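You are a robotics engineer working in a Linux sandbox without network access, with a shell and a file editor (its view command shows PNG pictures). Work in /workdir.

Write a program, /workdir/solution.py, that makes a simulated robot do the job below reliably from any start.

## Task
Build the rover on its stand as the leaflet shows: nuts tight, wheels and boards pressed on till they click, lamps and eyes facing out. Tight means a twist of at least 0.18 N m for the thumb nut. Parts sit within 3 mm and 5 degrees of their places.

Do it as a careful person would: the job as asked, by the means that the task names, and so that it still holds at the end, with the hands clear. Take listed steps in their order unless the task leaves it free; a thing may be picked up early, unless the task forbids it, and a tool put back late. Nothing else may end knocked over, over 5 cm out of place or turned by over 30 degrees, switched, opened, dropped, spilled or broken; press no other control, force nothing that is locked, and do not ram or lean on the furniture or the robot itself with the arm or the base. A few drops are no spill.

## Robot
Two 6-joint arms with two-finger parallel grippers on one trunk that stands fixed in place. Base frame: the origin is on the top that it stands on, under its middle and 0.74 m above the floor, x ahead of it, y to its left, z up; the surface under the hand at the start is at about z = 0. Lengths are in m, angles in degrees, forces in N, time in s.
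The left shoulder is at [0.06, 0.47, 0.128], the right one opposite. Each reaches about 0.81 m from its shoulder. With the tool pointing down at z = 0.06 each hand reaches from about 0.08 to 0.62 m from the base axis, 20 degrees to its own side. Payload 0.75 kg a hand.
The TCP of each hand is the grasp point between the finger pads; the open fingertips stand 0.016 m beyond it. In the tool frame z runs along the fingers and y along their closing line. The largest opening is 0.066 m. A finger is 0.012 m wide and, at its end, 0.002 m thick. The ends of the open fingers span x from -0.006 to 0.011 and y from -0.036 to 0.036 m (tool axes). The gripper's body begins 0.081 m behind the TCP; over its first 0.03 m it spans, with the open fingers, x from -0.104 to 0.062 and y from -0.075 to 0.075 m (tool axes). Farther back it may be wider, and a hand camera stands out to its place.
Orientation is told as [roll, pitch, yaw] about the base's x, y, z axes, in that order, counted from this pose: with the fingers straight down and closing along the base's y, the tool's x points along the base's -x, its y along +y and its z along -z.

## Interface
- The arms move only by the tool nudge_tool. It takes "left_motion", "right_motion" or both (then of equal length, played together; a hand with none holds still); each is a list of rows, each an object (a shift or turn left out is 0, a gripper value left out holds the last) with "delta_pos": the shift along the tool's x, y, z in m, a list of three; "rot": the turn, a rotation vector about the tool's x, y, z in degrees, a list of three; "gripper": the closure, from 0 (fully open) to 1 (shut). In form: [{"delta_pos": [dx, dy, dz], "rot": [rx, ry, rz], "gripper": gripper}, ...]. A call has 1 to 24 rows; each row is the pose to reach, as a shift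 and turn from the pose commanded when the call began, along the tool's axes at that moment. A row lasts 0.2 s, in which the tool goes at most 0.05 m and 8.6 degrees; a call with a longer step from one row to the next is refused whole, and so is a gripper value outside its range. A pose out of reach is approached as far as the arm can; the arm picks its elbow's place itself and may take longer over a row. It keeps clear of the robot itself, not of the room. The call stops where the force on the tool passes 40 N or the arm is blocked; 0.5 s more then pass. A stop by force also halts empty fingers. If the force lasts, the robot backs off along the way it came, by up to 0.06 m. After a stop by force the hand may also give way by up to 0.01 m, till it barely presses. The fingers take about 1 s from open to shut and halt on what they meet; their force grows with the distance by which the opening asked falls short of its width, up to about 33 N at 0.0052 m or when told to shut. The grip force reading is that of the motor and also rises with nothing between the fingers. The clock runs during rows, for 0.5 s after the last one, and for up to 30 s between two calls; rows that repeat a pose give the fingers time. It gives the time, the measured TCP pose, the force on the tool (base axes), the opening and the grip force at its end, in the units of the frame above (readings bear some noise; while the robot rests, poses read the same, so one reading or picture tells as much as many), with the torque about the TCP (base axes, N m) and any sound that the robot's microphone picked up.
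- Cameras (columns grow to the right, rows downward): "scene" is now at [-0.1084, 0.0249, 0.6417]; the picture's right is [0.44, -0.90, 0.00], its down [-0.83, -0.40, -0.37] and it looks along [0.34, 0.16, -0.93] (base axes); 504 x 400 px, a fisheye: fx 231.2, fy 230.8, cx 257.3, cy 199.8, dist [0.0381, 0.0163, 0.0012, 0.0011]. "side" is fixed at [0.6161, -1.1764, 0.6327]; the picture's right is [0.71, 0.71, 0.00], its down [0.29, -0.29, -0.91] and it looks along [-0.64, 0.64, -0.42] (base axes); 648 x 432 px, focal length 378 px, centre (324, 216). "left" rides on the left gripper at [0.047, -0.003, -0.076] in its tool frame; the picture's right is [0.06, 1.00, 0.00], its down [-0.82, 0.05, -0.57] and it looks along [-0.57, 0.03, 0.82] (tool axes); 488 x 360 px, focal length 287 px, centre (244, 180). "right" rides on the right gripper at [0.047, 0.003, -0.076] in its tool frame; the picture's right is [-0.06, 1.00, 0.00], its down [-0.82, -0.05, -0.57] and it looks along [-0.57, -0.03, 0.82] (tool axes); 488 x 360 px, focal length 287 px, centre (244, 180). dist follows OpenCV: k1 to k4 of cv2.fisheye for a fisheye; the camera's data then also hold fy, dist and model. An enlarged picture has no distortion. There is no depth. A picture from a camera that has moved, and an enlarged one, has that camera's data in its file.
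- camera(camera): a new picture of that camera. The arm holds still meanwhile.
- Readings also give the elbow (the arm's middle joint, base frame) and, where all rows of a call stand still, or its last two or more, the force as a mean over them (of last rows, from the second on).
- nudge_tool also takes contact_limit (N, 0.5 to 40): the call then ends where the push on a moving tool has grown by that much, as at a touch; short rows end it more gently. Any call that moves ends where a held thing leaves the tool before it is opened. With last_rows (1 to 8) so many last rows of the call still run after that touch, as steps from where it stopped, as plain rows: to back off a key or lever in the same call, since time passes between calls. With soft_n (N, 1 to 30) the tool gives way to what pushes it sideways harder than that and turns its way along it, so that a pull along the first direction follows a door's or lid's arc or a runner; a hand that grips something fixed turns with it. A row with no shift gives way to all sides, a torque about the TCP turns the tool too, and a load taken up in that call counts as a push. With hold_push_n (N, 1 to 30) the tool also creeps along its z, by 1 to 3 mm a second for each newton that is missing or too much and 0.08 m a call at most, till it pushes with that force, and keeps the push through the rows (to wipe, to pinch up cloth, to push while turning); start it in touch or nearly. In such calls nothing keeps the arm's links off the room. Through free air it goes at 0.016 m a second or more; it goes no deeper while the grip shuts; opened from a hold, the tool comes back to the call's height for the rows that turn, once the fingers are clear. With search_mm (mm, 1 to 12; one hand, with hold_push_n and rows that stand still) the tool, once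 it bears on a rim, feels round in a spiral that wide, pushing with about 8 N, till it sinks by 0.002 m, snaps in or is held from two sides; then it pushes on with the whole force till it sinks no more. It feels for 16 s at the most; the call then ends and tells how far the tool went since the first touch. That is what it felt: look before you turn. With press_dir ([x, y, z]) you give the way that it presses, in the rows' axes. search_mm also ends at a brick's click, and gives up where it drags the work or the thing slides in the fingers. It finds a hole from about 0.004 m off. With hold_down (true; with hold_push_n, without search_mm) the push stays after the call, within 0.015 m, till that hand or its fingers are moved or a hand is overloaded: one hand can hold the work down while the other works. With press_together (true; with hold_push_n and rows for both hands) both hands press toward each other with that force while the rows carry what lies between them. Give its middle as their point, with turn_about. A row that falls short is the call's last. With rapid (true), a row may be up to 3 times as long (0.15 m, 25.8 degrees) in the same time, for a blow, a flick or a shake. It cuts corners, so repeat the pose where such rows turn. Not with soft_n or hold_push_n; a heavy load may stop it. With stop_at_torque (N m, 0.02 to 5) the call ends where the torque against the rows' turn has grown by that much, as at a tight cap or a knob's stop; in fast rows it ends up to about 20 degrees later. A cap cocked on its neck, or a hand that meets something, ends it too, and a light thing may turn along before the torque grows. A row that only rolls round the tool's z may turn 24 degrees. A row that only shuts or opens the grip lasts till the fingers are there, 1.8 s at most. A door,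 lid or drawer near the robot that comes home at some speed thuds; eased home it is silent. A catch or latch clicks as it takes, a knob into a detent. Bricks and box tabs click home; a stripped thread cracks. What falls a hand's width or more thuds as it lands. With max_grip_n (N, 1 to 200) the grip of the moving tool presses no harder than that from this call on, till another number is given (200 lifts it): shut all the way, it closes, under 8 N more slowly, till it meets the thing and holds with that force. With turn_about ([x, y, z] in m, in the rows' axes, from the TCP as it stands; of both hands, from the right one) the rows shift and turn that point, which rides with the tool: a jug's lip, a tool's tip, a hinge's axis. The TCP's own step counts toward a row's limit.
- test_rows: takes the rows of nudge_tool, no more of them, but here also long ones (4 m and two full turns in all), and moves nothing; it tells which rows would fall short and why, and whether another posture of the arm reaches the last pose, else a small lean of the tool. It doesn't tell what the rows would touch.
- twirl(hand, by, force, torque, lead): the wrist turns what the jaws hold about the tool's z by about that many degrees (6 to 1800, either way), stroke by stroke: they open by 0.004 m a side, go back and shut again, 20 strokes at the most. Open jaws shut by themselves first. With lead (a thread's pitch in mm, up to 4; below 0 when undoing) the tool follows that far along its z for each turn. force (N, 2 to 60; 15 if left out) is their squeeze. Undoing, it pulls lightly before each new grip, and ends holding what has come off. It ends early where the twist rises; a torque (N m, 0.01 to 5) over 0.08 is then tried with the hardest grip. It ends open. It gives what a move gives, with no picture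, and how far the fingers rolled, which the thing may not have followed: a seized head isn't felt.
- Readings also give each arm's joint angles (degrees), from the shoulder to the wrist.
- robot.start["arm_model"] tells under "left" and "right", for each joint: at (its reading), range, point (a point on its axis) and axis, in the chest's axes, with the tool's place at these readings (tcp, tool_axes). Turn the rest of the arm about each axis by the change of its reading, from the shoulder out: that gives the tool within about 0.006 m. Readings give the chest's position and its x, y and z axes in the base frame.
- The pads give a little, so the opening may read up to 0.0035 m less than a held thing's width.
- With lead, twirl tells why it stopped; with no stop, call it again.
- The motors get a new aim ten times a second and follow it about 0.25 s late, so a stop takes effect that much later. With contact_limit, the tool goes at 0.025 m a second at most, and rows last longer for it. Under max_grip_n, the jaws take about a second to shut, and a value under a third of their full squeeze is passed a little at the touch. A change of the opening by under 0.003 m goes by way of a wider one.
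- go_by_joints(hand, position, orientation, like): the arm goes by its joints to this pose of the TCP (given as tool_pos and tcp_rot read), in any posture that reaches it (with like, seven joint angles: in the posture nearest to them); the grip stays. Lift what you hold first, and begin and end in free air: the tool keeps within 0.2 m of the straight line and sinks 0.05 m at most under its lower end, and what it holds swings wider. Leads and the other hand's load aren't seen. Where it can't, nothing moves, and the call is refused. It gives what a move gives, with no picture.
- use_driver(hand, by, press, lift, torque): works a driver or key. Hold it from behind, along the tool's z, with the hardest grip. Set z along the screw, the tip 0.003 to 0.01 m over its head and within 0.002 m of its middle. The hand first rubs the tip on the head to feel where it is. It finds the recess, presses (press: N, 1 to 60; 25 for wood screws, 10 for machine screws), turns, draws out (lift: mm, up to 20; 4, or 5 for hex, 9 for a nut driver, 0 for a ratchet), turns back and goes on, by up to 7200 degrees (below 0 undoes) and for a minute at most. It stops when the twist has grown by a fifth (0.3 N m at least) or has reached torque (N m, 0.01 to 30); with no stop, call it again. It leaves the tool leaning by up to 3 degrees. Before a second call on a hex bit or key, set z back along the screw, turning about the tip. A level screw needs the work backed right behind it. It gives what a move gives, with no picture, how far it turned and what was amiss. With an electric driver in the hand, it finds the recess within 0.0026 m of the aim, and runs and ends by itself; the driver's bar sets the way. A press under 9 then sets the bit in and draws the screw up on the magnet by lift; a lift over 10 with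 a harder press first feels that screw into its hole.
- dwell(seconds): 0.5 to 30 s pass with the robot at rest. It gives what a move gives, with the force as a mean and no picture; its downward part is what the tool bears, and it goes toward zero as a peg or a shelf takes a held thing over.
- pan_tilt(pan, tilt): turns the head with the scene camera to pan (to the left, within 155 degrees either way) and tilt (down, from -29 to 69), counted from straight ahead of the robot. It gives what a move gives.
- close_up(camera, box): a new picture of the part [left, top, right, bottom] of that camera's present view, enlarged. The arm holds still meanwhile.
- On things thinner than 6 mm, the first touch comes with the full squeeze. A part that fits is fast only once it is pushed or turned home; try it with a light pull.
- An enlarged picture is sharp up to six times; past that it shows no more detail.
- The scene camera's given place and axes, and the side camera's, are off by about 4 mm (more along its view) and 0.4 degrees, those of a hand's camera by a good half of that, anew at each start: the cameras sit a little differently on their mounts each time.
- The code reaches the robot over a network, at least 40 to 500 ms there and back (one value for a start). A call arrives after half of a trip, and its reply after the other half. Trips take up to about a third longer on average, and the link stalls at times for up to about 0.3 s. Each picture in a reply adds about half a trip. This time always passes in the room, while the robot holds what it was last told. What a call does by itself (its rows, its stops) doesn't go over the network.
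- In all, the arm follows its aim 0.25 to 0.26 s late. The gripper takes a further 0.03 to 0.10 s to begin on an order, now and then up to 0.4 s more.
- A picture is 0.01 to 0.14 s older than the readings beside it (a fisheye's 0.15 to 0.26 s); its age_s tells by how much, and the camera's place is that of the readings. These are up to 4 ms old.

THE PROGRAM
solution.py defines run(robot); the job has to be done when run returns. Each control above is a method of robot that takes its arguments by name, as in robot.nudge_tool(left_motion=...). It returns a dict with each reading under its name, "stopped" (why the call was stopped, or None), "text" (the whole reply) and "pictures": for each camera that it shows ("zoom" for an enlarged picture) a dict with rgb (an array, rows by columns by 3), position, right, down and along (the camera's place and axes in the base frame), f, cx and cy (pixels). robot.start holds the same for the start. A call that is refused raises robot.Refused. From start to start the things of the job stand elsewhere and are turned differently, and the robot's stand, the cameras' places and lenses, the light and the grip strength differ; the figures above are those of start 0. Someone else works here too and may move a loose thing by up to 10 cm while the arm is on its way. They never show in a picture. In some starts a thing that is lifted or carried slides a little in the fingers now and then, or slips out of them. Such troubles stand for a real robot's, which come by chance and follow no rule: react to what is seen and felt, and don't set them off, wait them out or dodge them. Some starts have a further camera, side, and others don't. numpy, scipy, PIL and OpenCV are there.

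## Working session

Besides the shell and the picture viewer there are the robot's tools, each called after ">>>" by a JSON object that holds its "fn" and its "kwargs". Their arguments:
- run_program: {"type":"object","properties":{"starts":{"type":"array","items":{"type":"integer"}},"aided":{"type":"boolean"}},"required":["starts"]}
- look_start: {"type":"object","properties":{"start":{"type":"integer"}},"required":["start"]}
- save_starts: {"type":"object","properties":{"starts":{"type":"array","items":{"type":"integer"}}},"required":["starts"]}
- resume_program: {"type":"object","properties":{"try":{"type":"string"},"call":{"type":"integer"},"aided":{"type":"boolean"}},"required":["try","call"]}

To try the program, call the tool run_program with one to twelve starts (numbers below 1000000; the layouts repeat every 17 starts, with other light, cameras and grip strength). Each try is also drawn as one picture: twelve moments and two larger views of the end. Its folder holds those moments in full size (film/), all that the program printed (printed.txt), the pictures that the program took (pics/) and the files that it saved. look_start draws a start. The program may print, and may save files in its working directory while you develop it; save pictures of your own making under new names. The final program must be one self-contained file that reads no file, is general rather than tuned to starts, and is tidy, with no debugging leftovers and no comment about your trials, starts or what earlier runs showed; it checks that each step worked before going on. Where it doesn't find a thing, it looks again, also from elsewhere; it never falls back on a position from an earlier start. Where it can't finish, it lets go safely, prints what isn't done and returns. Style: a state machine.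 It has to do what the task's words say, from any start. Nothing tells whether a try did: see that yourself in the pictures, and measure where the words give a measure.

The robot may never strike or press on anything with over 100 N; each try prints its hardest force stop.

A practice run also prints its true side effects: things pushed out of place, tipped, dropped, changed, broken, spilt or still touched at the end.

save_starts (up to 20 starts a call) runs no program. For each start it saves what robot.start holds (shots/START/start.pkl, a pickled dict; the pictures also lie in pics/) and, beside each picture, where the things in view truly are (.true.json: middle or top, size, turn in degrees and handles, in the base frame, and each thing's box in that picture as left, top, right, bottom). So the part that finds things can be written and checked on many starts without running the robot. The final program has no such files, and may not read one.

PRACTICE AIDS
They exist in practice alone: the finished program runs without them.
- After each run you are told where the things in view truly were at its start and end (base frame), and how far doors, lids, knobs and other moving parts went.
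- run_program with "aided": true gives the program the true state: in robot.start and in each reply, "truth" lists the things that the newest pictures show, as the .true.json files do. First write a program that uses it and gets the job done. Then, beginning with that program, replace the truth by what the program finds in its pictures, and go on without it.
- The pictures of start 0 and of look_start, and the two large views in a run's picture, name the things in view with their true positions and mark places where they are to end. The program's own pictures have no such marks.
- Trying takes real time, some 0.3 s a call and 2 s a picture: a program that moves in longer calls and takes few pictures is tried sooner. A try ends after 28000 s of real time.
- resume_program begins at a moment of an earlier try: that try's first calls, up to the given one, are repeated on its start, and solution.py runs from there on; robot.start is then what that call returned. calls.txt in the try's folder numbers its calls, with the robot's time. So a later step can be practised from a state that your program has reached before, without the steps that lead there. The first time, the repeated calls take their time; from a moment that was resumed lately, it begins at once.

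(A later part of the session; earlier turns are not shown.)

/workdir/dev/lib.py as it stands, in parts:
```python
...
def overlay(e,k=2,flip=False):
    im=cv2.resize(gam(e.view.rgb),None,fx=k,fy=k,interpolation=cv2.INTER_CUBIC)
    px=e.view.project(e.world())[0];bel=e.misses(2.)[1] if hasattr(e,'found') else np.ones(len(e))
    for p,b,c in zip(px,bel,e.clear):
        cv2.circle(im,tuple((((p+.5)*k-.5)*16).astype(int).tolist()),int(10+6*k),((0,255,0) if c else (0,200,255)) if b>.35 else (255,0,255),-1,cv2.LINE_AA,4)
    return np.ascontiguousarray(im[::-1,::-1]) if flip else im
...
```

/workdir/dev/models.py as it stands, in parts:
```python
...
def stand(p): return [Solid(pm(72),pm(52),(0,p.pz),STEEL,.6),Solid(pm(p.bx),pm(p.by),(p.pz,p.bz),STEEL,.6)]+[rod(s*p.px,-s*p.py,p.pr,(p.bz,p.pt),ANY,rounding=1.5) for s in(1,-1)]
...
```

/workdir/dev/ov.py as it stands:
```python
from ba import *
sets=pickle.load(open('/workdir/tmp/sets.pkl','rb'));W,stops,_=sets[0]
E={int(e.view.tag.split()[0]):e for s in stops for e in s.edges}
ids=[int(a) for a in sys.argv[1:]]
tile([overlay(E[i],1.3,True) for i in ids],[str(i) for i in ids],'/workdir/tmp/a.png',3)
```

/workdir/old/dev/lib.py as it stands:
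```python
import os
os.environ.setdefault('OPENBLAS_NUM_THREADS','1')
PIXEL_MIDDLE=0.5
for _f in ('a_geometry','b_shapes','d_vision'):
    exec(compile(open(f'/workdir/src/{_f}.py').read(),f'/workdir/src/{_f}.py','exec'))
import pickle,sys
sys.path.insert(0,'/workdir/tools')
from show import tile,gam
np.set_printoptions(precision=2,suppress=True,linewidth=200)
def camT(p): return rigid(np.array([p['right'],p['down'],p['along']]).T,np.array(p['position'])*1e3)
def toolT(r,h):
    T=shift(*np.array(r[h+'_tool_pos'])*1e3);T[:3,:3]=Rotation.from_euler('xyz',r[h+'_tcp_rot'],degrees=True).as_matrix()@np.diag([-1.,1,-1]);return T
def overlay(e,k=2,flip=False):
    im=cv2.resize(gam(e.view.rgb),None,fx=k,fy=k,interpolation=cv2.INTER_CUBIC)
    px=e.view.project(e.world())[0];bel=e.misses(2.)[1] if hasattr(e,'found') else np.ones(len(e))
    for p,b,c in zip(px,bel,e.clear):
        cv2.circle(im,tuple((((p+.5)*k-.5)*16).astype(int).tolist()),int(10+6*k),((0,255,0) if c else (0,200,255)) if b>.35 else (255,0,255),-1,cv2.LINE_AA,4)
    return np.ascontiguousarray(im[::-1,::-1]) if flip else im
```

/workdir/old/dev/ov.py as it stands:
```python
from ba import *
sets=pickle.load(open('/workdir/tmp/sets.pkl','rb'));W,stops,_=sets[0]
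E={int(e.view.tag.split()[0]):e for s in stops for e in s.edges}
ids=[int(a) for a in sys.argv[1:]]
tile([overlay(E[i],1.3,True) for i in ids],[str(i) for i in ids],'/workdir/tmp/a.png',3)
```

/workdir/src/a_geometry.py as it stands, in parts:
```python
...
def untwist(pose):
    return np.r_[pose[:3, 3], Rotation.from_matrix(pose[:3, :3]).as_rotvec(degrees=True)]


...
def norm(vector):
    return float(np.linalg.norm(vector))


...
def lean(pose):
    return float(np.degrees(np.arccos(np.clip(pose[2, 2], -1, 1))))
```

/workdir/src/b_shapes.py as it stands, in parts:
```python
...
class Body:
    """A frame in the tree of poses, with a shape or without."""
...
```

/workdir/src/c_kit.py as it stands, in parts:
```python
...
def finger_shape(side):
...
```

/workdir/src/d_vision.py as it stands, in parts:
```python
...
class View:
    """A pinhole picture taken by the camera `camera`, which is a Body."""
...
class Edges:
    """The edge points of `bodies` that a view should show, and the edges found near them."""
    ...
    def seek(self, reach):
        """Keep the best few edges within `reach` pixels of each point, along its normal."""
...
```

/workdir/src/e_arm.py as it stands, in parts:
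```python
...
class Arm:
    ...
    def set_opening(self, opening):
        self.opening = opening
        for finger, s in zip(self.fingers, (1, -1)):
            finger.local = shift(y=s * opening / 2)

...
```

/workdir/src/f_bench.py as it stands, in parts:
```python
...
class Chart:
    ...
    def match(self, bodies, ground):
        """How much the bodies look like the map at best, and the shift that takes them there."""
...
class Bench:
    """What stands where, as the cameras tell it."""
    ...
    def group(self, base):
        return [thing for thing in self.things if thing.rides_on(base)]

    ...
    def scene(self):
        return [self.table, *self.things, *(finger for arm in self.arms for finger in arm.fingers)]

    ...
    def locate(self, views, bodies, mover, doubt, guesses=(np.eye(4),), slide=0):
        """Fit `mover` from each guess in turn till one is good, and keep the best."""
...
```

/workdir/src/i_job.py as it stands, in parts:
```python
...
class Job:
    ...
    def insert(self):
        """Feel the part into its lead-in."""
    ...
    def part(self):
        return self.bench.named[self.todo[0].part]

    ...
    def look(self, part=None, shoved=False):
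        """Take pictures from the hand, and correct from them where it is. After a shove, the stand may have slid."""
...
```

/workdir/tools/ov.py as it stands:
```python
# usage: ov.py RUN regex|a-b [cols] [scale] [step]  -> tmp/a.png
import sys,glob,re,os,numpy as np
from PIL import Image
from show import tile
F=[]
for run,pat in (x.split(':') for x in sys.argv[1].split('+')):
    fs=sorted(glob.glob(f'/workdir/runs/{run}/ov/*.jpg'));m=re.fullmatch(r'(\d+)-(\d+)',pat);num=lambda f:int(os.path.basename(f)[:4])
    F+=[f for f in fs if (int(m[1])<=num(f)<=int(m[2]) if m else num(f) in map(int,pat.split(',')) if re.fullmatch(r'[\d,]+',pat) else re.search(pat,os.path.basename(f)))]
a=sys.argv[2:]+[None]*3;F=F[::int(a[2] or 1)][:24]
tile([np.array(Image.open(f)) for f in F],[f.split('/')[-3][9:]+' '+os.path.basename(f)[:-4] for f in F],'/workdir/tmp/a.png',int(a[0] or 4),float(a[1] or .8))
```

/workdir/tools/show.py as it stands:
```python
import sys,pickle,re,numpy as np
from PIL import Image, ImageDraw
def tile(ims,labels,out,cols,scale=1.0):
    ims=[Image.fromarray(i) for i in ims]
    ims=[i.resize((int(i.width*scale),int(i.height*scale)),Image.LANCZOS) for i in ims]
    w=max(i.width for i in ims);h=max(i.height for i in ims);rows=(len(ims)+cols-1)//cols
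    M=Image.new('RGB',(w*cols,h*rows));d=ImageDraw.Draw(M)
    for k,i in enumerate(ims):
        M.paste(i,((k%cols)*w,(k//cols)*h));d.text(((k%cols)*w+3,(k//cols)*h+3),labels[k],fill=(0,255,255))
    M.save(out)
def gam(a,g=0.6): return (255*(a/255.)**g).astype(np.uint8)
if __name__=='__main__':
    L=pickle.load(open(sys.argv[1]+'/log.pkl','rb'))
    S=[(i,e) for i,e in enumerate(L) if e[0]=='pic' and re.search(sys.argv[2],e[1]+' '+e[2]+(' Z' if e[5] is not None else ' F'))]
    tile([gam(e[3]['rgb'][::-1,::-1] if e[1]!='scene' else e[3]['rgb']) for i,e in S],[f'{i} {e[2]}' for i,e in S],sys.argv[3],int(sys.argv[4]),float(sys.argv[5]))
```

```bash
cd /workdir && cat > dev/rawlib.py <<'E'
import harness
from lib import *
_J={}
def loadck(f):
    J=pickle.load(open(f,'rb'));F=Bench(None,J.arms);J.bench.stand.shape=F.stand.shape;J.bench.table.shape=F.table.shape
    for a in J.arms:
        a.hand.shape=GRIPPER_BODY
        for f,s in zip(a.fingers,(1,-1)): f.shape=finger_shape(s)
    return J
def raw(run,n): return pickle.load(open(f'/workdir/runs/{run}/raw/{n:04d}.pkl','rb'))
def load(run,n):
    """J, arm, views, raw for a saved look. raw: 0 side 1 views 2 tree 3 hand 4 opening 5 doubt 6 state 7 part 8 truth 9 site"""
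    if run not in _J: _J[run]=loadck(sorted(glob.glob(f'/workdir/runs/{run}/ck/*.pkl'))[1])
    J=_J[run];r=raw(run,n);arm=next(a for a in J.arms if a.side==r[0])
    by={b.name:b for b in J.bench.things+[a.hand for a in J.arms]+[arm.pads]}
    for k,(p,l) in r[2].items(): by[k].parent=by.get(p);by[k].local=l
    for a in J.arms: a.hand.pose=a.home
    arm.hand.pose=r[3];arm.set_opening(r[4]);arm.site=by.get(r[9]);V=[]
    for i,(png,f,c,l) in enumerate(r[1]):
        V.append(View(dict(rgb=cv2.imdecode(png,1),f=f,cx=c[0]+.5,cy=c[1]+.5),Body('zoom',arm.camera,l) if i else arm.camera))
    return J,arm,V,r
def looks(run): return [int(os.path.basename(f)[:4]) for f in sorted(glob.glob(f'/workdir/runs/{run}/raw/*.pkl'))]
NAMES={'chassis':'chassis','motor':'motor','wheel':'wheel','spacer':'spacer','battery':'battery','deck':'rover deck','nut':'nut','computer':'computer','green':'shield','bar':'light bar','finder':'finder','stand':'stand'}
def true_of(B,r,part):
    """truth entry of a part and the error of its middle against the truth, both relative to the stand"""
    key=next((v for k,v in NAMES.items() if k in part.name),None);T=r[8] or []
    st=[t for t in T if 'stand' in t['name']];c=[t for t in T if key and key in t['name']]
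    if not st or not c: return None,None
    off=np.multiply(st[0]['centre'],1e3)-B.stand.middle
    t=min(c,key=lambda t:norm(np.multiply(t['centre'],1e3)-off-part.middle))
    return t,part.middle+off-np.multiply(t['centre'],1e3)
def fit_hand(J,arm,V,r):
    doubt=1.3*r[5]+[0.3,0.3,0.1,0.03,0.03,0.1];sure=doubt[:3].max()<1.5
    return J.bench.locate(V,J.bench.group(arm.site),arm.hand,doubt,[np.eye(4)],0 if sure else np.clip(4*doubt[:3].max(),10,50))
E
cat > tmp/st2.py <<'E'
import sys;sys.path.insert(0,'/workdir/dev')
from rawlib import *
out=[]
for s in sys.argv[1:]:
  run='022_start'+s
  for n in looks(run):
    r=raw(run,n)
    if not r[7] or r[2][r[7]][0]!='pads' or r[9]!='stand' or (s=='5' and n>1100): continue
    J,arm,V,r=load(run,n);B=J.bench;P=B.named[r[7]];f=fit_hand(J,arm,V,r)
    row=dict(run=run,n=n,part=r[7],state=r[6],hand=arm.hand.pose,hm=f.match()[0]);first=arm.pads.local
    nod=np.clip(P.shape.size/100,.5,1.5)
    for k,d,sl in(('ref',[1e-3]*6,0),('us',[0.12,0.3,1.5,0.3,nod,0.5],8),('un',[1.5,0.5,3,1,8,1],22)):
        arm.pads.local=first;m=B.locate(V,[P],arm.pads,d,slide=sl).match()[0];t,e=true_of(B,r,P)
        row[k]=(m,untwist(inv(first)@arm.pads.local),e,lean(P.pose),t and t['tilt'])
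    out.append(row)
  pickle.dump(out,open(f'/workdir/tmp/held_{sys.argv[1]}.pkl','wb'))
E
(time python3 tmp/st2.py 1 2 4 5) 2>&1 | tail -4 & (time python3 tmp/st2.py 3 16) 2>&1 | tail -4; wait
```

```text
real	0m48.084s
user	0m46.785s
sys	0m0.655s

real	1m16.967s
user	1m15.031s
sys	0m1.142s
```

```bash
cd /workdir && cat > tmp/st3.py <<'E'
import pickle,numpy as np
np.set_printoptions(precision=1,suppress=True,linewidth=200)
R=pickle.load(open('tmp/held_1.pkl','rb'))+pickle.load(open('tmp/held_3.pkl','rb'))
print(len(R))
f=lambda v:' '.join('%g'%round(x,1) for x in v) if v is not None else '-'
# per part: typical error of the usual fit
import collections
D=collections.defaultdict(list)
for r in R:
    if r['us'][2] is not None: D[r['part'].split()[-1]].append(np.r_[r['us'][2],r['us'][3]-r['us'][4],r['us'][0]])
for k,v in D.items(): v=np.array(v);print(k,len(v),'med',f(np.median(v,0)),'sd',f(v.std(0)),'minshare %.2f'%v[:,4].min())
print('cases where unusual wins by >0.06 or errors are big')
for r in R:
    us,un=r['us'],r['un'];k=r['part'].split()[-1]
    med=np.median(D[k],0) if D[k] else np.zeros(5)
    big=us[2] is not None and (np.abs(us[2]-med[:3]).max()>2.2 or abs(us[3]-us[4])>3)
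    if un[0]-us[0]>.06 or big:
        print(r['run'][9:],r['n'],r['part'],r['state'],'ref %.2f'%r['ref'][0],'| us %.2f'%us[0],'z',f(us[1][[2]]),'e',f(us[2]-med[:3] if us[2] is not None else None),'t',round(us[3]),us[4],'| un %.2f'%un[0],f(un[1][[0,2,4]]),'e',f(un[2]-med[:3] if us[2] is not None else None),'t',round(un[3]))
E
python3 tmp/st3.py | cut -c1-170 | head -120
```

```text
434
chassis 25 med -0.5 -0.5 0.1 0.2 0.9 sd 0.6 0.8 1.3 0.4 0 minshare 0.81
motor 62 med -0.1 -0.5 1.1 -89.7 0.8 sd 0.5 0.4 0.8 0.5 0 minshare 0.62
wheel 73 med -0.4 -0.1 0.7 -89.7 0.9 sd 0.6 0.7 0.5 1 0.1 minshare 0.52
spacer 49 med -0.1 0.5 0.5 0.1 0.8 sd 0.5 0.6 1.9 0.6 0.1 minshare 0.17
battery 20 med -0.1 0.2 -0.1 -0.6 0.9 sd 0.4 0.8 0.4 0.6 0.1 minshare 0.67
deck 26 med 0.1 0.4 0.8 0.2 0.9 sd 0.6 0.5 0.4 0.3 0 minshare 0.83
nut 41 med -0.2 0.3 0.4 0.1 0.6 sd 1 0.7 1.7 52.9 0.1 minshare 0.46
computer 15 med -0.7 0.2 0 0.2 0.8 sd 0.5 0.4 0.8 0.5 0.1 minshare 0.61
board 3 med 0.2 -0.3 -0.3 -0.3 0.7 sd 0.3 0.1 0.2 0.4 0 minshare 0.71
bar 31 med -0 -0.3 -0.2 -0.4 1 sd 0.7 0.5 0.4 0.5 0.1 minshare 0.62
finder 24 med -0.1 1.1 -2.4 -7.7 0.8 sd 0.8 2.1 2.2 3.5 0.1 minshare 0.56
cases where unusual wins by >0.06 or errors are big
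1 238 right motor bring ref 0.71 | us 0.73 z -0.6 e -0.1 0.6 -0.9 t 0 90 | un 0.71 0.1 -0.2 -0 e -0.1 0.5 -0.5 t 1
1 241 right motor insert ref 0.75 | us 0.75 z -0.1 e -0.5 0.7 -0.6 t 0 90 | un 0.75 -0.1 -0.2 -0.7 e -0.6 0.7 -0.7 t 1
1 246 right motor insert ref 0.72 | us 0.73 z -0.1 e -0.2 0.2 0.2 t 0 90 | un 0.73 -0 -0.1 -0 e -0.2 0.2 0.3 t 0
1 249 right motor lower ref 0.75 | us 0.75 z 0.3 e -0.6 0 -0.2 t 0 90 | un 0.75 -0 0.4 0.6 e -0.6 -0 -0.1 t 1
1 271 left motor bring ref 0.73 | us 0.72 z 0.3 e 0.2 -0.5 0.5 t 1 90 | un 0.72 -0.1 0.5 0.8 e 0.2 -0.5 0.7 t 1
1 274 left motor insert ref 0.74 | us 0.76 z 0.5 e -0.4 -0.1 0 t 0 90 | un 0.76 -0.1 0.6 0.9 e -0.5 -0.1 0.1 t 1
1 277 left motor insert ref 0.75 | us 0.76 z 0.4 e -0.5 -0.1 0.7 t 0 90 | un 0.75 -0.1 0.6 0.8 e -0.5 -0.1 0.8 t 1
1 280 left motor lower ref 0.74 | us 0.72 z 1.2 e -0.5 0.8 0.6 t 1 90 | un 0.74 -0.1 2.2 -0.9 e -0.6 0.8 1.7 t 1
1 284 left motor lower ref 0.75 | us 0.75 z 0.4 e -0 -0.2 0.3 t 1 89 | un 0.75 -0 0.6 1.2 e -0 -0.2 0.5 t 1
1 307 right wheel bring ref 0.93 | us 0.93 z 0.1 e -0.4 -0.3 0 t 0 89 | un 0.93 0 0.1 -0.2 e -0.4 -0.3 0 t 0
1 310 right wheel insert ref 0.93 | us 0.93 z 0 e -0.3 0.1 0.1 t 0 89 | un 0.93 0 0 -0.1 e -0.3 0.1 0 t 0
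1 315 right wheel insert ref 0.89 | us 0.89 z 0 e -0.9 -1 -0 t 0 89 | un 0.89 0 0 -0.1 e -0.9 -1 -0.1 t 0
1 318 right wheel press ref 0.86 | us 0.87 z 0 e -0.3 -0.5 -0.3 t 0 89 | un 0.86 0.1 -0 -0 e -0.3 -0.6 -0.3 t 0
1 340 left wheel bring ref 0.94 | us 0.94 z 0.1 e 0.9 0.1 0.1 t 1 91 | un 0.94 0 0.1 -0.1 e 0.9 0.1 0.1 t 1
1 343 left wheel insert ref 0.89 | us 0.89 z 0.1 e -0.2 -0.4 0.1 t 0 91 | un 0.89 -0 0.1 -0.1 e -0.2 -0.3 0.1 t 0
1 349 left wheel insert ref 0.90 | us 0.90 z -0 e 0.6 0.4 0 t 1 90 | un 0.90 -0.1 0.1 -0.1 e 0.6 0.5 0.2 t 1
1 353 left wheel insert ref 0.88 | us 0.88 z -0 e 0.5 -0.2 0 t 0 90 | un 0.89 -0.1 0.2 -0.2 e 0.5 -0.1 0.2 t 0
1 356 left wheel insert ref 0.89 | us 0.89 z 0 e 0.4 0.2 -0.5 t 0 91 | un 0.90 -0.1 0.2 -0.2 e 0.4 0.4 -0.3 t 1
1 363 left wheel insert ref 0.87 | us 0.87 z -0 e 1 1.2 -0.9 t 0 91 | un 0.88 -0.1 0.2 -0.2 e 1 1.4 -0.7 t 0
1 366 left wheel press ref 0.92 | us 0.93 z 0 e 0.5 1.4 -0.5 t 0 91 | un 0.93 -0.1 0.2 -0.1 e 0.5 1.5 -0.3 t 0
1 512 front spacer lower ref 0.18 | us 0.17 z 0 e -1 -1.1 -12.6 t 1 2 | un 0.45 0 5.4 -8.3 e -1 -1.1 -7.1 t 9
1 542 battery insert ref 0.73 | us 0.78 z 0.2 e 0.2 -0.6 -0.2 t 0 1 | un 0.85 -0.5 0.6 -1.3 e 0 -0.4 0.3 t 1
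1 545 battery lower ref 0.63 | us 0.67 z 0.4 e 0 -0.4 0.1 t 0 1 | un 0.76 -0.6 0.6 -0.9 e 0.1 0 0.3 t 1
2 241 right motor bring ref 0.76 | us 0.79 z -0.4 e 0.3 -0.1 -1.2 t 0 90 | un 0.82 -0.1 -0.8 -1.3 e 0.3 -0.1 -1.6 t 2
2 244 right motor insert ref 0.76 | us 0.77 z -0.2 e -0.6 0.4 -0.7 t 1 90 | un 0.77 0 -0.3 -0.2 e -0.6 0.4 -0.8 t 1
2 253 right motor insert ref 0.78 | us 0.78 z 0.1 e -0.4 -0.2 -0.9 t 1 91 | un 0.78 -0 0.3 1.7 e -0.5 -0.2 -0.7 t 1
2 257 right motor insert ref 0.78 | us 0.80 z -0.2 e -0.5 0.1 -0.8 t 0 90 | un 0.79 -0 0.1 1.6 e -0.5 0.1 -0.4 t 1
2 260 right motor lower ref 0.77 | us 0.79 z -0.1 e -0.1 -0.1 -0.7 t 0 90 | un 0.77 -0.1 0.4 2 e -0.1 -0.1 -0.3 t 1
2 281 left motor bring ref 0.73 | us 0.75 z -0.4 e -0.3 -0.6 -0.7 t 0 90 | un 0.75 -0 -0.4 -0.2 e -0.4 -0.6 -0.7 t 1
2 284 left motor insert ref 0.77 | us 0.77 z 0 e -0.5 -1 0.5 t 0 90 | un 0.77 -0 0.1 0.6 e -0.5 -1 0.6 t 1
2 287 left motor insert ref 0.76 | us 0.78 z 0.1 e -0.9 -0.4 0.6 t 0 90 | un 0.77 -0 0.1 0.6 e -0.9 -0.3 0.7 t 0
2 290 left motor lower ref 0.81 | us 0.81 z 0.1 e -1 -0.7 -0.3 t 0 90 | un 0.80 0.1 0 0.4 e -0.9 -0.6 -0.4 t 0
2 314 right wheel bring ref 0.94 | us 0.94 z 0 e -0.8 -0.1 0.5 t 1 89 | un 0.94 0.1 -0.1 -0.1 e -0.8 -0.2 0.4 t 0
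2 317 right wheel insert ref 0.94 | us 0.94 z 0.1 e -0.2 0 0.6 t 1 89 | un 0.94 0.2 -0.1 -0.1 e -0.2 -0.1 0.4 t 0
2 323 right wheel insert ref 0.93 | us 0.93 z 0.1 e -0 -0.2 0.3 t 0 89 | un 0.93 0.2 -0.1 -0 e -0 -0.3 0.1 t 0
2 327 right wheel insert ref 0.94 | us 0.94 z 0.1 e -0.7 -1 0.4 t 1 89 | un 0.94 0.1 -0 -0 e -0.6 -1.1 0.3 t 0
2 330 right wheel insert ref 0.91 | us 0.94 z 0.2 e -0.5 -0.8 0.4 t 0 89 | un 0.94 0.1 0.1 -0.1 e -0.5 -0.9 0.2 t 0
2 333 right wheel insert ref 0.52 | us 0.52 z 0.1 e 1.1 -2.3 -0.8 t 0 89 | un 0.52 0.2 -0.2 0 e 1.1 -2.4 -1.1 t 0
2 337 right wheel insert ref 0.92 | us 0.92 z 0.1 e -0.4 0.3 -0.4 t 0 90 | un 0.92 0.1 -0.1 0.1 e -0.4 0.2 -0.5 t 0
2 340 right wheel press ref 0.91 | us 0.92 z -0.2 e -0.8 -0.8 -0.3 t 0 89 | un 0.92 -0 -0.1 0.1 e -0.8 -0.8 -0.3 t 0
2 344 right wheel press ref 0.78 | us 0.93 z 0 e -0.6 -0.8 -0.1 t 1 90 | un 0.92 0.1 -0.1 1 e -0.6 -0.9 -0.2 t 1
2 365 left wheel bring ref 0.94 | us 0.95 z -0 e -0.2 -1.3 0.3 t 1 91 | un 0.96 -0 0.1 -0.3 e -0.2 -1.2 0.4 t 1
2 368 left wheel insert ref 0.94 | us 0.94 z 0.1 e -0.1 -0.9 0.1 t 1 91 | un 0.94 -0.1 0.2 -0.3 e -0.1 -0.8 0.2 t 1
2 375 left wheel insert ref 0.90 | us 0.89 z 0.1 e 0.4 0 -0.7 t 0 91 | un 0.89 -0.1 0.3 -0.3 e 0.4 0.1 -0.6 t 0
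2 378 left wheel press ref 0.92 | us 0.92 z 0.2 e -0.4 0.7 0 t 0 90 | un 0.92 -0.1 0.3 -0.3 e -0.4 0.8 0.1 t 0
2 382 left wheel press ref 0.69 | us 0.82 z -0.3 e -0.2 -0.3 -0.2 t 1 90 | un 0.81 -0.2 -0 0.3 e -0.2 -0.1 0.1 t 1
2 517 battery insert ref 0.71 | us 0.86 z 0.2 e -0.5 -0.5 0.2 t 0 0 | un 0.92 -0.6 0.6 -0.5 e -0.6 -0.1 0.6 t 1
2 520 battery lower ref 0.61 | us 0.69 z 0 e 0 -1.1 -0.3 t 0 0 | un 0.77 -0.6 0.6 0.6 e 0.1 -0.6 0.4 t 1
2 586 rear nut bring ref 0.45 | us 0.46 z -0.3 e -3.9 0 5.1 t 0 4 | un 0.70 3.5 -5.2 -3.2 e -0.5 0.7 0.3 t 3
2 593 rear nut insert ref 0.53 | us 0.57 z 0.4 e -0.6 0.8 0.1 t 0 3 | un 0.64 2.5 -3.2 -11.3 e 2 1.3 -3.3 t 11
2 597 rear nut insert ref 0.44 | us 0.56 z 0.6 e -0.9 0.5 0.5 t 1 3 | un 0.86 1.9 -2.2 -8.6 e 1 0.9 -2.2 t 9
2 600 rear nut insert ref 0.62 | us 0.64 z 0.1 e 1 0.4 -2.4 t 0 6 | un 0.83 -1.4 3.1 5.9 e -0.4 0.1 0.4 t 6
2 1098 computer insert ref 0.63 | us 0.61 z -0.1 e -0.1 0.3 2.7 t 0 0 | un 0.62 -0.1 0 0.8 e -0.1 0.3 2.8 t 1
2 1234 left light bar lower ref 0.80 | us 0.79 z -0 e -0.8 0.7 0.3 t 0 0 | un 0.86 0.4 -0 -4.1 e -0.7 0.4 0.4 t 4
2 1408 range finder insert ref 0.89 | us 0.91 z 0.3 e -0.9 1.6 -3.2 t 1 9 | un 0.91 0.1 0.2 0.1 e -0.9 1.6 -3.3 t 1
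2 1417 range finder insert ref 0.91 | us 0.91 z 0.2 e 0 1.7 -3.5 t 1 9 | un 0.91 0 0.2 0.1 e 0 1.7 -3.5 t 1
2 1420 range finder lower ref 0.90 | us 0.91 z 0.3 e -0 1.6 -3.3 t 0 8 | un 0.91 0.1 0.2 -0 e -0 1.6 -3.4 t 0
2 1464 range finder bring ref 0.51 | us 0.60 z 1.4 e -0.9 2.4 -1.6 t 0 2 | un 0.78 3.5 0.6 -9.7 e -0.1 -2.1 -0.6 t 9
2 1467 range finder insert ref 0.69 | us 0.72 z -0.1 e -1.5 -2.3 -0.1 t 0 8 | un 0.76 1.3 -1 2.7 e -1.3 -3.2 -1.5 t 3
2 1476 range finder insert ref 0.74 | us 0.75 z -0.2 e -0.8 -1.8 0.4 t 0 7 | un 0.78 1.2 -0.9 2.9 e -0.6 -2.6 -0.9 t 2
2 1480 range finder insert ref 0.68 | us 0.70 z -0.1 e -1.6 -1.8 0.1 t 0 8 | un 0.79 1.3 -1.1 2.9 e -1.3 -2.7 -1.4 t 3
2 1483 range finder lower ref 0.67 | us 0.68 z -0.2 e -1.5 -2.4 0.4 t 0 8 | un 0.76 1.3 -1.1 2.8 e -1.3 -3.3 -1 t 3
4 184 right motor bring ref 0.66 | us 0.70 z -0.2 e 0.7 0.2 -0.8 t 0 90 | un 0.72 0.1 -0.2 0.6 e 0.8 0.2 -0.8 t 1
4 187 right motor insert ref 0.71 | us 0.72 z 0.1 e -0.3 0.1 0.3 t 0 90 | un 0.72 -0.1 0.2 0.7 e -0.3 0.1 0.4 t 1
4 191 right motor insert ref 0.72 | us 0.73 z 0.3 e 0.1 0.1 -0.4 t 0 90 | un 0.73 -0.1 0.4 0.9 e 0 0.1 -0.2 t 0
4 194 right motor lower ref 0.75 | us 0.68 z 1.2 e 0.2 0.2 1.3 t 1 90 | un 0.70 -0.2 1.8 -1.3 e 0.1 0.1 1.9 t 2
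4 198 right motor lower ref 0.74 | us 0.75 z 0.3 e -0.4 -0.7 -0.2 t 1 90 | un 0.75 -0.1 0.6 1.5 e -0.5 -0.6 0 t 1
4 219 left motor bring ref 0.70 | us 0.73 z 0.1 e 0.1 -0.1 0.6 t 1 90 | un 0.73 -0.1 0.2 0.4 e 0.1 -0.1 0.7 t 1
4 222 left motor insert ref 0.70 | us 0.73 z 0.4 e 0 -0.2 0.9 t 1 90 | un 0.73 -0.1 0.5 0.9 e -0.1 -0.1 1 t 1
4 228 left motor insert ref 0.74 | us 0.75 z 0.5 e 0.1 0 0.6 t 0 90 | un 0.75 -0.1 0.6 1 e 0.1 0.1 0.7 t 1
4 231 left motor lower ref 0.75 | us 0.76 z 0.5 e -0.2 -0.3 0.5 t 0 90 | un 0.76 -0.1 0.6 1.3 e -0.3 -0.3 0.7 t 1
4 253 right wheel bring ref 0.93 | us 0.93 z -0.1 e 0.3 -1.2 -0.4 t 1 90 | un 0.93 0 -0.1 -0 e 0.3 -1.2 -0.5 t 1
4 256 right wheel insert ref 0.93 | us 0.93 z -0 e -0.2 -0.8 -0.5 t 0 90 | un 0.93 0 -0 -0 e -0.2 -0.8 -0.5 t 0
4 260 right wheel insert ref 0.93 | us 0.93 z -0 e 0 -1.3 -0.5 t 0 89 | un 0.93 0 -0 0 e 0 -1.3 -0.5 t 0
4 264 right wheel insert ref 0.82 | us 0.92 z 0.3 e -0.1 -0.4 -0.4 t 1 89 | un 0.92 0.4 -0.1 0 e 0 -0.6 -0.7 t 0
4 267 right wheel press ref 0.88 | us 0.91 z 0.2 e -0 -0.4 0.4 t 0 89 | un 0.90 0.3 -0.1 0 e 0.1 -0.6 0.1 t 0
4 271 right wheel press ref 0.74 | us 0.91 z 0.3 e -0.4 -0.4 -0.3 t 1 90 | un 0.90 0.4 -0.1 0.5 e -0.2 -0.6 -0.7 t 1
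4 292 left wheel bring ref 0.94 | us 0.95 z 0.1 e 0.1 -0.7 1.2 t 1 91 | un 0.95 -0.1 0.3 -0.4 e 0 -0.6 1.4 t 1
4 295 left wheel insert ref 0.92 | us 0.93 z 0.1 e -0.2 0.1 0.3 t 0 91 | un 0.93 -0.1 0.3 -0.4 e -0.3 0.2 0.5 t 0
4 301 left wheel insert ref 0.92 | us 0.93 z 0.2 e -0.3 0 0.2 t 1 90 | un 0.94 -0.1 0.3 -0.4 e -0.4 0.1 0.3 t 1
4 305 left wheel insert ref 0.93 | us 0.93 z 0.1 e 0 0 0.1 t 0 91 | un 0.93 -0.1 0.3 -0.4 e -0 0.2 0.3 t 0
4 308 left wheel insert ref 0.92 | us 0.93 z 0.2 e 0.4 0.8 -0 t 0 91 | un 0.94 -0.1 0.3 -0.4 e 0.3 0.9 0.1 t 0
4 313 left wheel insert ref 0.93 | us 0.94 z 0.1 e 0.7 -0.3 0.2 t 1 90 | un 0.95 -0.2 0.3 -0.4 e 0.6 -0.2 0.4 t 1
4 317 left wheel insert ref 0.93 | us 0.94 z 0.2 e -0.2 0 0.2 t 1 90 | un 0.95 -0.1 0.4 -0.5 e -0.2 0.2 0.4 t 0
4 320 left wheel insert ref 0.91 | us 0.91 z 0.1 e -0.1 0.4 -0 t 0 91 | un 0.91 -0.1 0.3 -0.4 e -0.2 0.5 0.2 t 0
4 323 left wheel insert ref 0.89 | us 0.94 z 0.3 e -0.4 0.4 0.4 t 0 91 | un 0.94 -0.1 0.4 -0.5 e -0.4 0.5 0.5 t 0
4 327 left wheel insert ref 0.92 | us 0.93 z 0.1 e -0.2 0.1 0.6 t 0 91 | un 0.93 -0.1 0.3 -0.4 e -0.2 0.2 0.7 t 0
4 330 left wheel press ref 0.93 | us 0.93 z 0.2 e -0.6 0.4 0.4 t 0 91 | un 0.93 -0.1 0.3 -0.4 e -0.7 0.5 0.6 t 0
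4 334 left wheel press ref 0.89 | us 0.90 z 0 e -0.3 0.5 -0.5 t 0 91 | un 0.92 -0.2 0.3 -0.3 e -0.4 0.7 -0.3 t 0
4 337 left wheel press ref 0.92 | us 0.92 z 0.1 e -0.5 0.3 -0.1 t 0 91 | un 0.92 -0.1 0.3 -0.3 e -0.5 0.4 0.1 t 0
4 341 left wheel press ref 0.90 | us 0.91 z 0.1 e -0 -0.1 0.4 t 0 91 | un 0.91 -0.1 0.3 -0.3 e -0.1 -0 0.6 t 0
4 419 rear spacer lower ref 0.66 | us 0.79 z 0.6 e 0.6 -0.2 -0.4 t 0 2 | un 0.85 -0.2 0.5 1 e 0.4 -0 -0.5 t 1
5 193 right motor bring ref 0.80 | us 0.77 z 0.6 e 0.3 0.4 -1 t 0 90 | un 0.78 -0 0.6 0.2 e 0.3 0.4 -0.9 t 0
5 196 right motor insert ref 0.79 | us 0.77 z 0.6 e -0.2 0.5 -0.7 t 0 90 | un 0.77 -0.1 0.6 0 e -0.3 0.5 -0.6 t 1
5 199 right motor insert ref 0.78 | us 0.76 z 0.7 e 0.4 0.1 -0.4 t 0 90 | un 0.76 -0.1 0.8 0.3 e 0.3 0.2 -0.2 t 0
5 202 right motor lower ref 0.77 | us 0.76 z 0.9 e -0.1 0.3 -0.8 t 0 90 | un 0.76 -0.1 1 0.7 e -0.2 0.3 -0.7 t 0
5 223 left motor bring ref 0.79 | us 0.80 z 0.2 e -0.1 -0.4 -0.3 t 1 89 | un 0.80 0.1 0.2 0.6 e -0.1 -0.3 -0.3 t 1
5 226 left motor insert ref 0.79 | us 0.80 z 0.3 e -0.6 -0.3 0.5 t 0 90 | un 0.81 0 0.4 0.9 e -0.6 -0.2 0.6 t 1
5 231 left motor insert ref 0.79 | us 0.79 z 0.4 e 0.1 0.3 0.3 t 0 90 | un 0.80 0 0.5 1 e 0.1 0.3 0.4 t 1
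5 234 left motor lower ref 0.78 | us 0.78 z 0.4 e 0.2 1.1 -0 t 0 90 | un 0.78 -0 0.5 1.2 e 0.2 1.3 0.1 t 1
5 255 right wheel bring ref 0.94 | us 0.96 z -0.2 e -0 0.6 -0.8 t 1 89 | un 0.96 0 -0.3 0.3 e -0 0.6 -0.8 t 1
5 258 right wheel insert ref 0.93 | us 0.93 z -0.2 e -0.1 1.4 -1.2 t 0 90 | un 0.93 0 -0.2 0.2 e -0.1 1.4 -1.3 t 0
5 264 right wheel insert ref 0.94 | us 0.94 z -0.1 e 0.6 1.5 -1.5 t 0 90 | un 0.94 0 -0.2 0.3 e 0.6 1.5 -1.6 t 0
5 267 right wheel press ref 0.95 | us 0.95 z -0.1 e 0.3 -0 -0.9 t 0 90 | un 0.95 0 -0.2 0.3 e 0.3 0 -0.9 t 0
5 271 right wheel press ref 0.96 | us 0.96 z -0.1 e 0.1 1 -0.8 t 0 90 | un 0.96 0 -0.1 0.2 e 0.1 1 -0.9 t 0
5 292 left wheel bring ref 0.94 | us 0.94 z -0 e 0.6 -0.9 -0 t 3 87 | un 0.94 0 -0 0.2 e 0.6 -0.9 -0 t 3
5 295 left wheel insert ref 0.93 | us 0.94 z -0 e 0.9 -0.1 0.4 t 0 90 | un 0.94 -0 -0 0.3 e 0.9 -0.2 0.5 t 0
```

```bash
cd /workdir && sed -i 's/abs(us\[3\]-us\[4\])>3)/abs(us[3]-us[4]-med[3])>3.5 and k!="wheel")/' tmp/st3.py && python3 tmp/st3.py | grep -E '^(5|3|16) ' | grep -v finder | cut -c1-150 | head -40; python3 tools/ov.py '022_start2:582,586,593,597,600,1098+022_start1:509,512' 4 0.9
```

```text
5 516 battery lower ref 0.72 | us 0.79 z -0 e 0.8 0.7 0 t 0 1 | un 0.85 -0.5 0.4 1 e 0.8 0.3 0.4 t 1
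5 650 rear nut bring ref 0.67 | us 0.66 z -0.3 e 0.8 0.7 -3.9 t 0 179 | un 0.66 0.1 -0.5 0.3 e 0.9 0.7 -4 t 0
5 653 rear nut insert ref 0.53 | us 0.55 z -0.4 e 0.5 0.8 -3.8 t 0 179 | un 0.57 -0.3 0.1 1.2 e 0.2 0.8 -3.3 t 1
5 656 rear nut insert ref 0.51 | us 0.50 z -0.3 e 0.1 0.2 -3.8 t 0 179 | un 0.53 0.8 -1.6 -1.6 e 0.9 0.1 -5.1 t 2
5 659 rear nut screw ref 0.49 | us 0.48 z -0.3 e 0.7 0.6 -3.2 t 0 179 | un 0.52 -0.6 0.6 1.8 e 0.1 0.7 -2.3 t 2
3 38 chassis insert ref 0.86 | us 0.86 z 0 e 0.3 -1.2 -2.9 t 0 0 | un 0.86 -0.1 0 -0 e 0.2 -1.2 -2.9 t 0
3 42 chassis insert ref 0.82 | us 0.85 z -0 e -0.2 -0.9 -2.7 t 1 0 | un 0.85 -0.1 -0 -0.7 e -0.2 -0.9 -2.7 t 1
3 45 chassis insert ref 0.81 | us 0.85 z -0 e 1.3 -1.4 -3 t 0 1 | un 0.84 -0.1 -0 -0.7 e 1.2 -1.4 -2.9 t 0
3 47 chassis lower ref 0.81 | us 0.85 z -0 e 1.8 -1.5 -2.5 t 0 1 | un 0.84 -0.1 -0 -0.7 e 1.7 -1.5 -2.4 t 0
3 1571 left light bar lower ref 0.89 | us 0.91 z 0.2 e 0.2 -0 0 t 1 1 | un 0.98 -0.7 0.5 4.1 e 0 -0.7 0.5 t 3
16 38 chassis insert ref 0.87 | us 0.86 z -0.1 e -0.6 -0.6 -2.9 t 0 0 | un 0.87 0.1 -0.2 -0 e -0.5 -0.6 -2.9 t 0
16 43 chassis lower ref 0.85 | us 0.85 z -0.2 e 1.2 -0.8 -2.3 t 0 0 | un 0.86 0.1 -0.2 -0.1 e 1.3 -0.8 -2.3 t 0
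16 736 rear nut bring ref 0.44 | us 0.50 z -0.5 e -3 0.8 6.1 t 0 7 | un 0.79 3.5 -6.2 -7.3 e 0.7 -0.1 0.4 t 7
16 739 rear nut insert ref 0.61 | us 0.62 z 0.1 e 0.7 0 0.2 t 0 1 | un 0.90 1 -1.8 -4.9 e 1.8 -0.2 -1.7 t 5
16 743 rear nut insert ref 0.59 | us 0.62 z 0.4 e 1.6 -0.4 -1.7 t 1 5 | un 0.86 -0.9 2.5 5.2 e 0.6 -0.2 0.4 t 6
16 750 rear nut screw ref 0.60 | us 0.58 z -0.1 e 0.1 -0.3 0.2 t 0 0 | un 0.87 1.1 -2.3 -4.2 e 1.4 -0.5 -2 t 4
```

View /workdir/tmp/a.png

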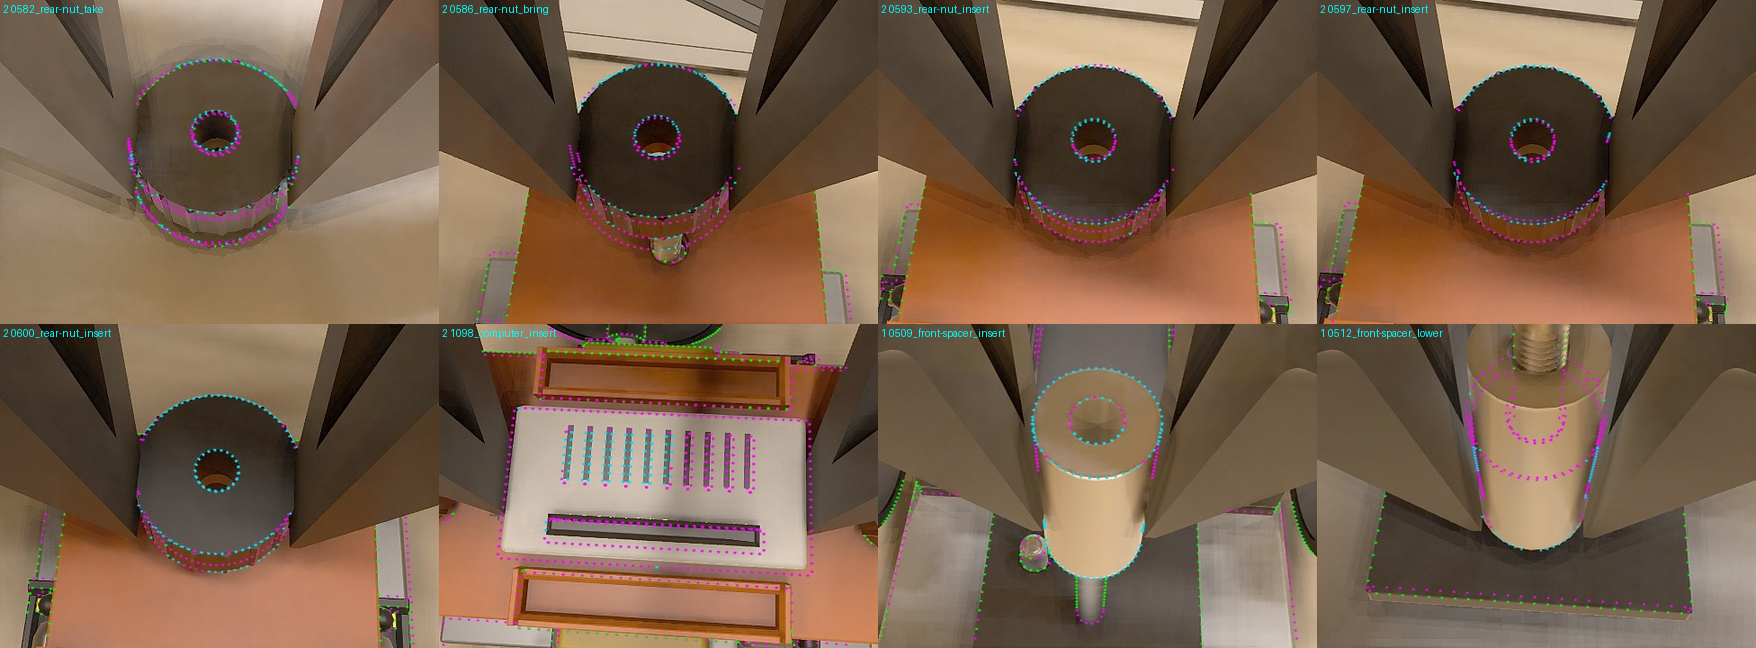

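```bash
cd /workdir && cat > tmp/v1.py <<'E'
import sys;sys.path.insert(0,'/workdir/dev')
from rawlib import *
ims=[];L=[]
for run,n in(('022_start16',1926),('022_start16',1930),('022_start2',1464)):
    J,arm,V,r=load(run,n);B=J.bench;P=B.named[r[7]];fit_hand(J,arm,V,r)
    if P.parent is arm.pads:
        first=arm.pads.local
        f=B.locate(V,[P],arm.pads,[.3,1,1.5,3,.3,2],slide=8);print(untwist(inv(first)@arm.pads.local),f.match())
    e=Edges(V[1],[P],B.scene());e.seek(3);im=overlay(e,3,True);ims.append(im[30:1080,420:1020]);L.append(str(n))
tile(ims,L,'/workdir/tmp/a.png',3,1)
E
python3 tmp/v1.py
```

```text
[ 0.04  0.17 -0.53  2.7   0.02  0.1 ] (np.float64(0.6730114923170973), np.float64(149.17672413793102))
[ 0.02  0.03  1.51  0.2  -0.01 -0.49] (np.float64(0.5978167294494268), np.float64(165.93103448275863))
```

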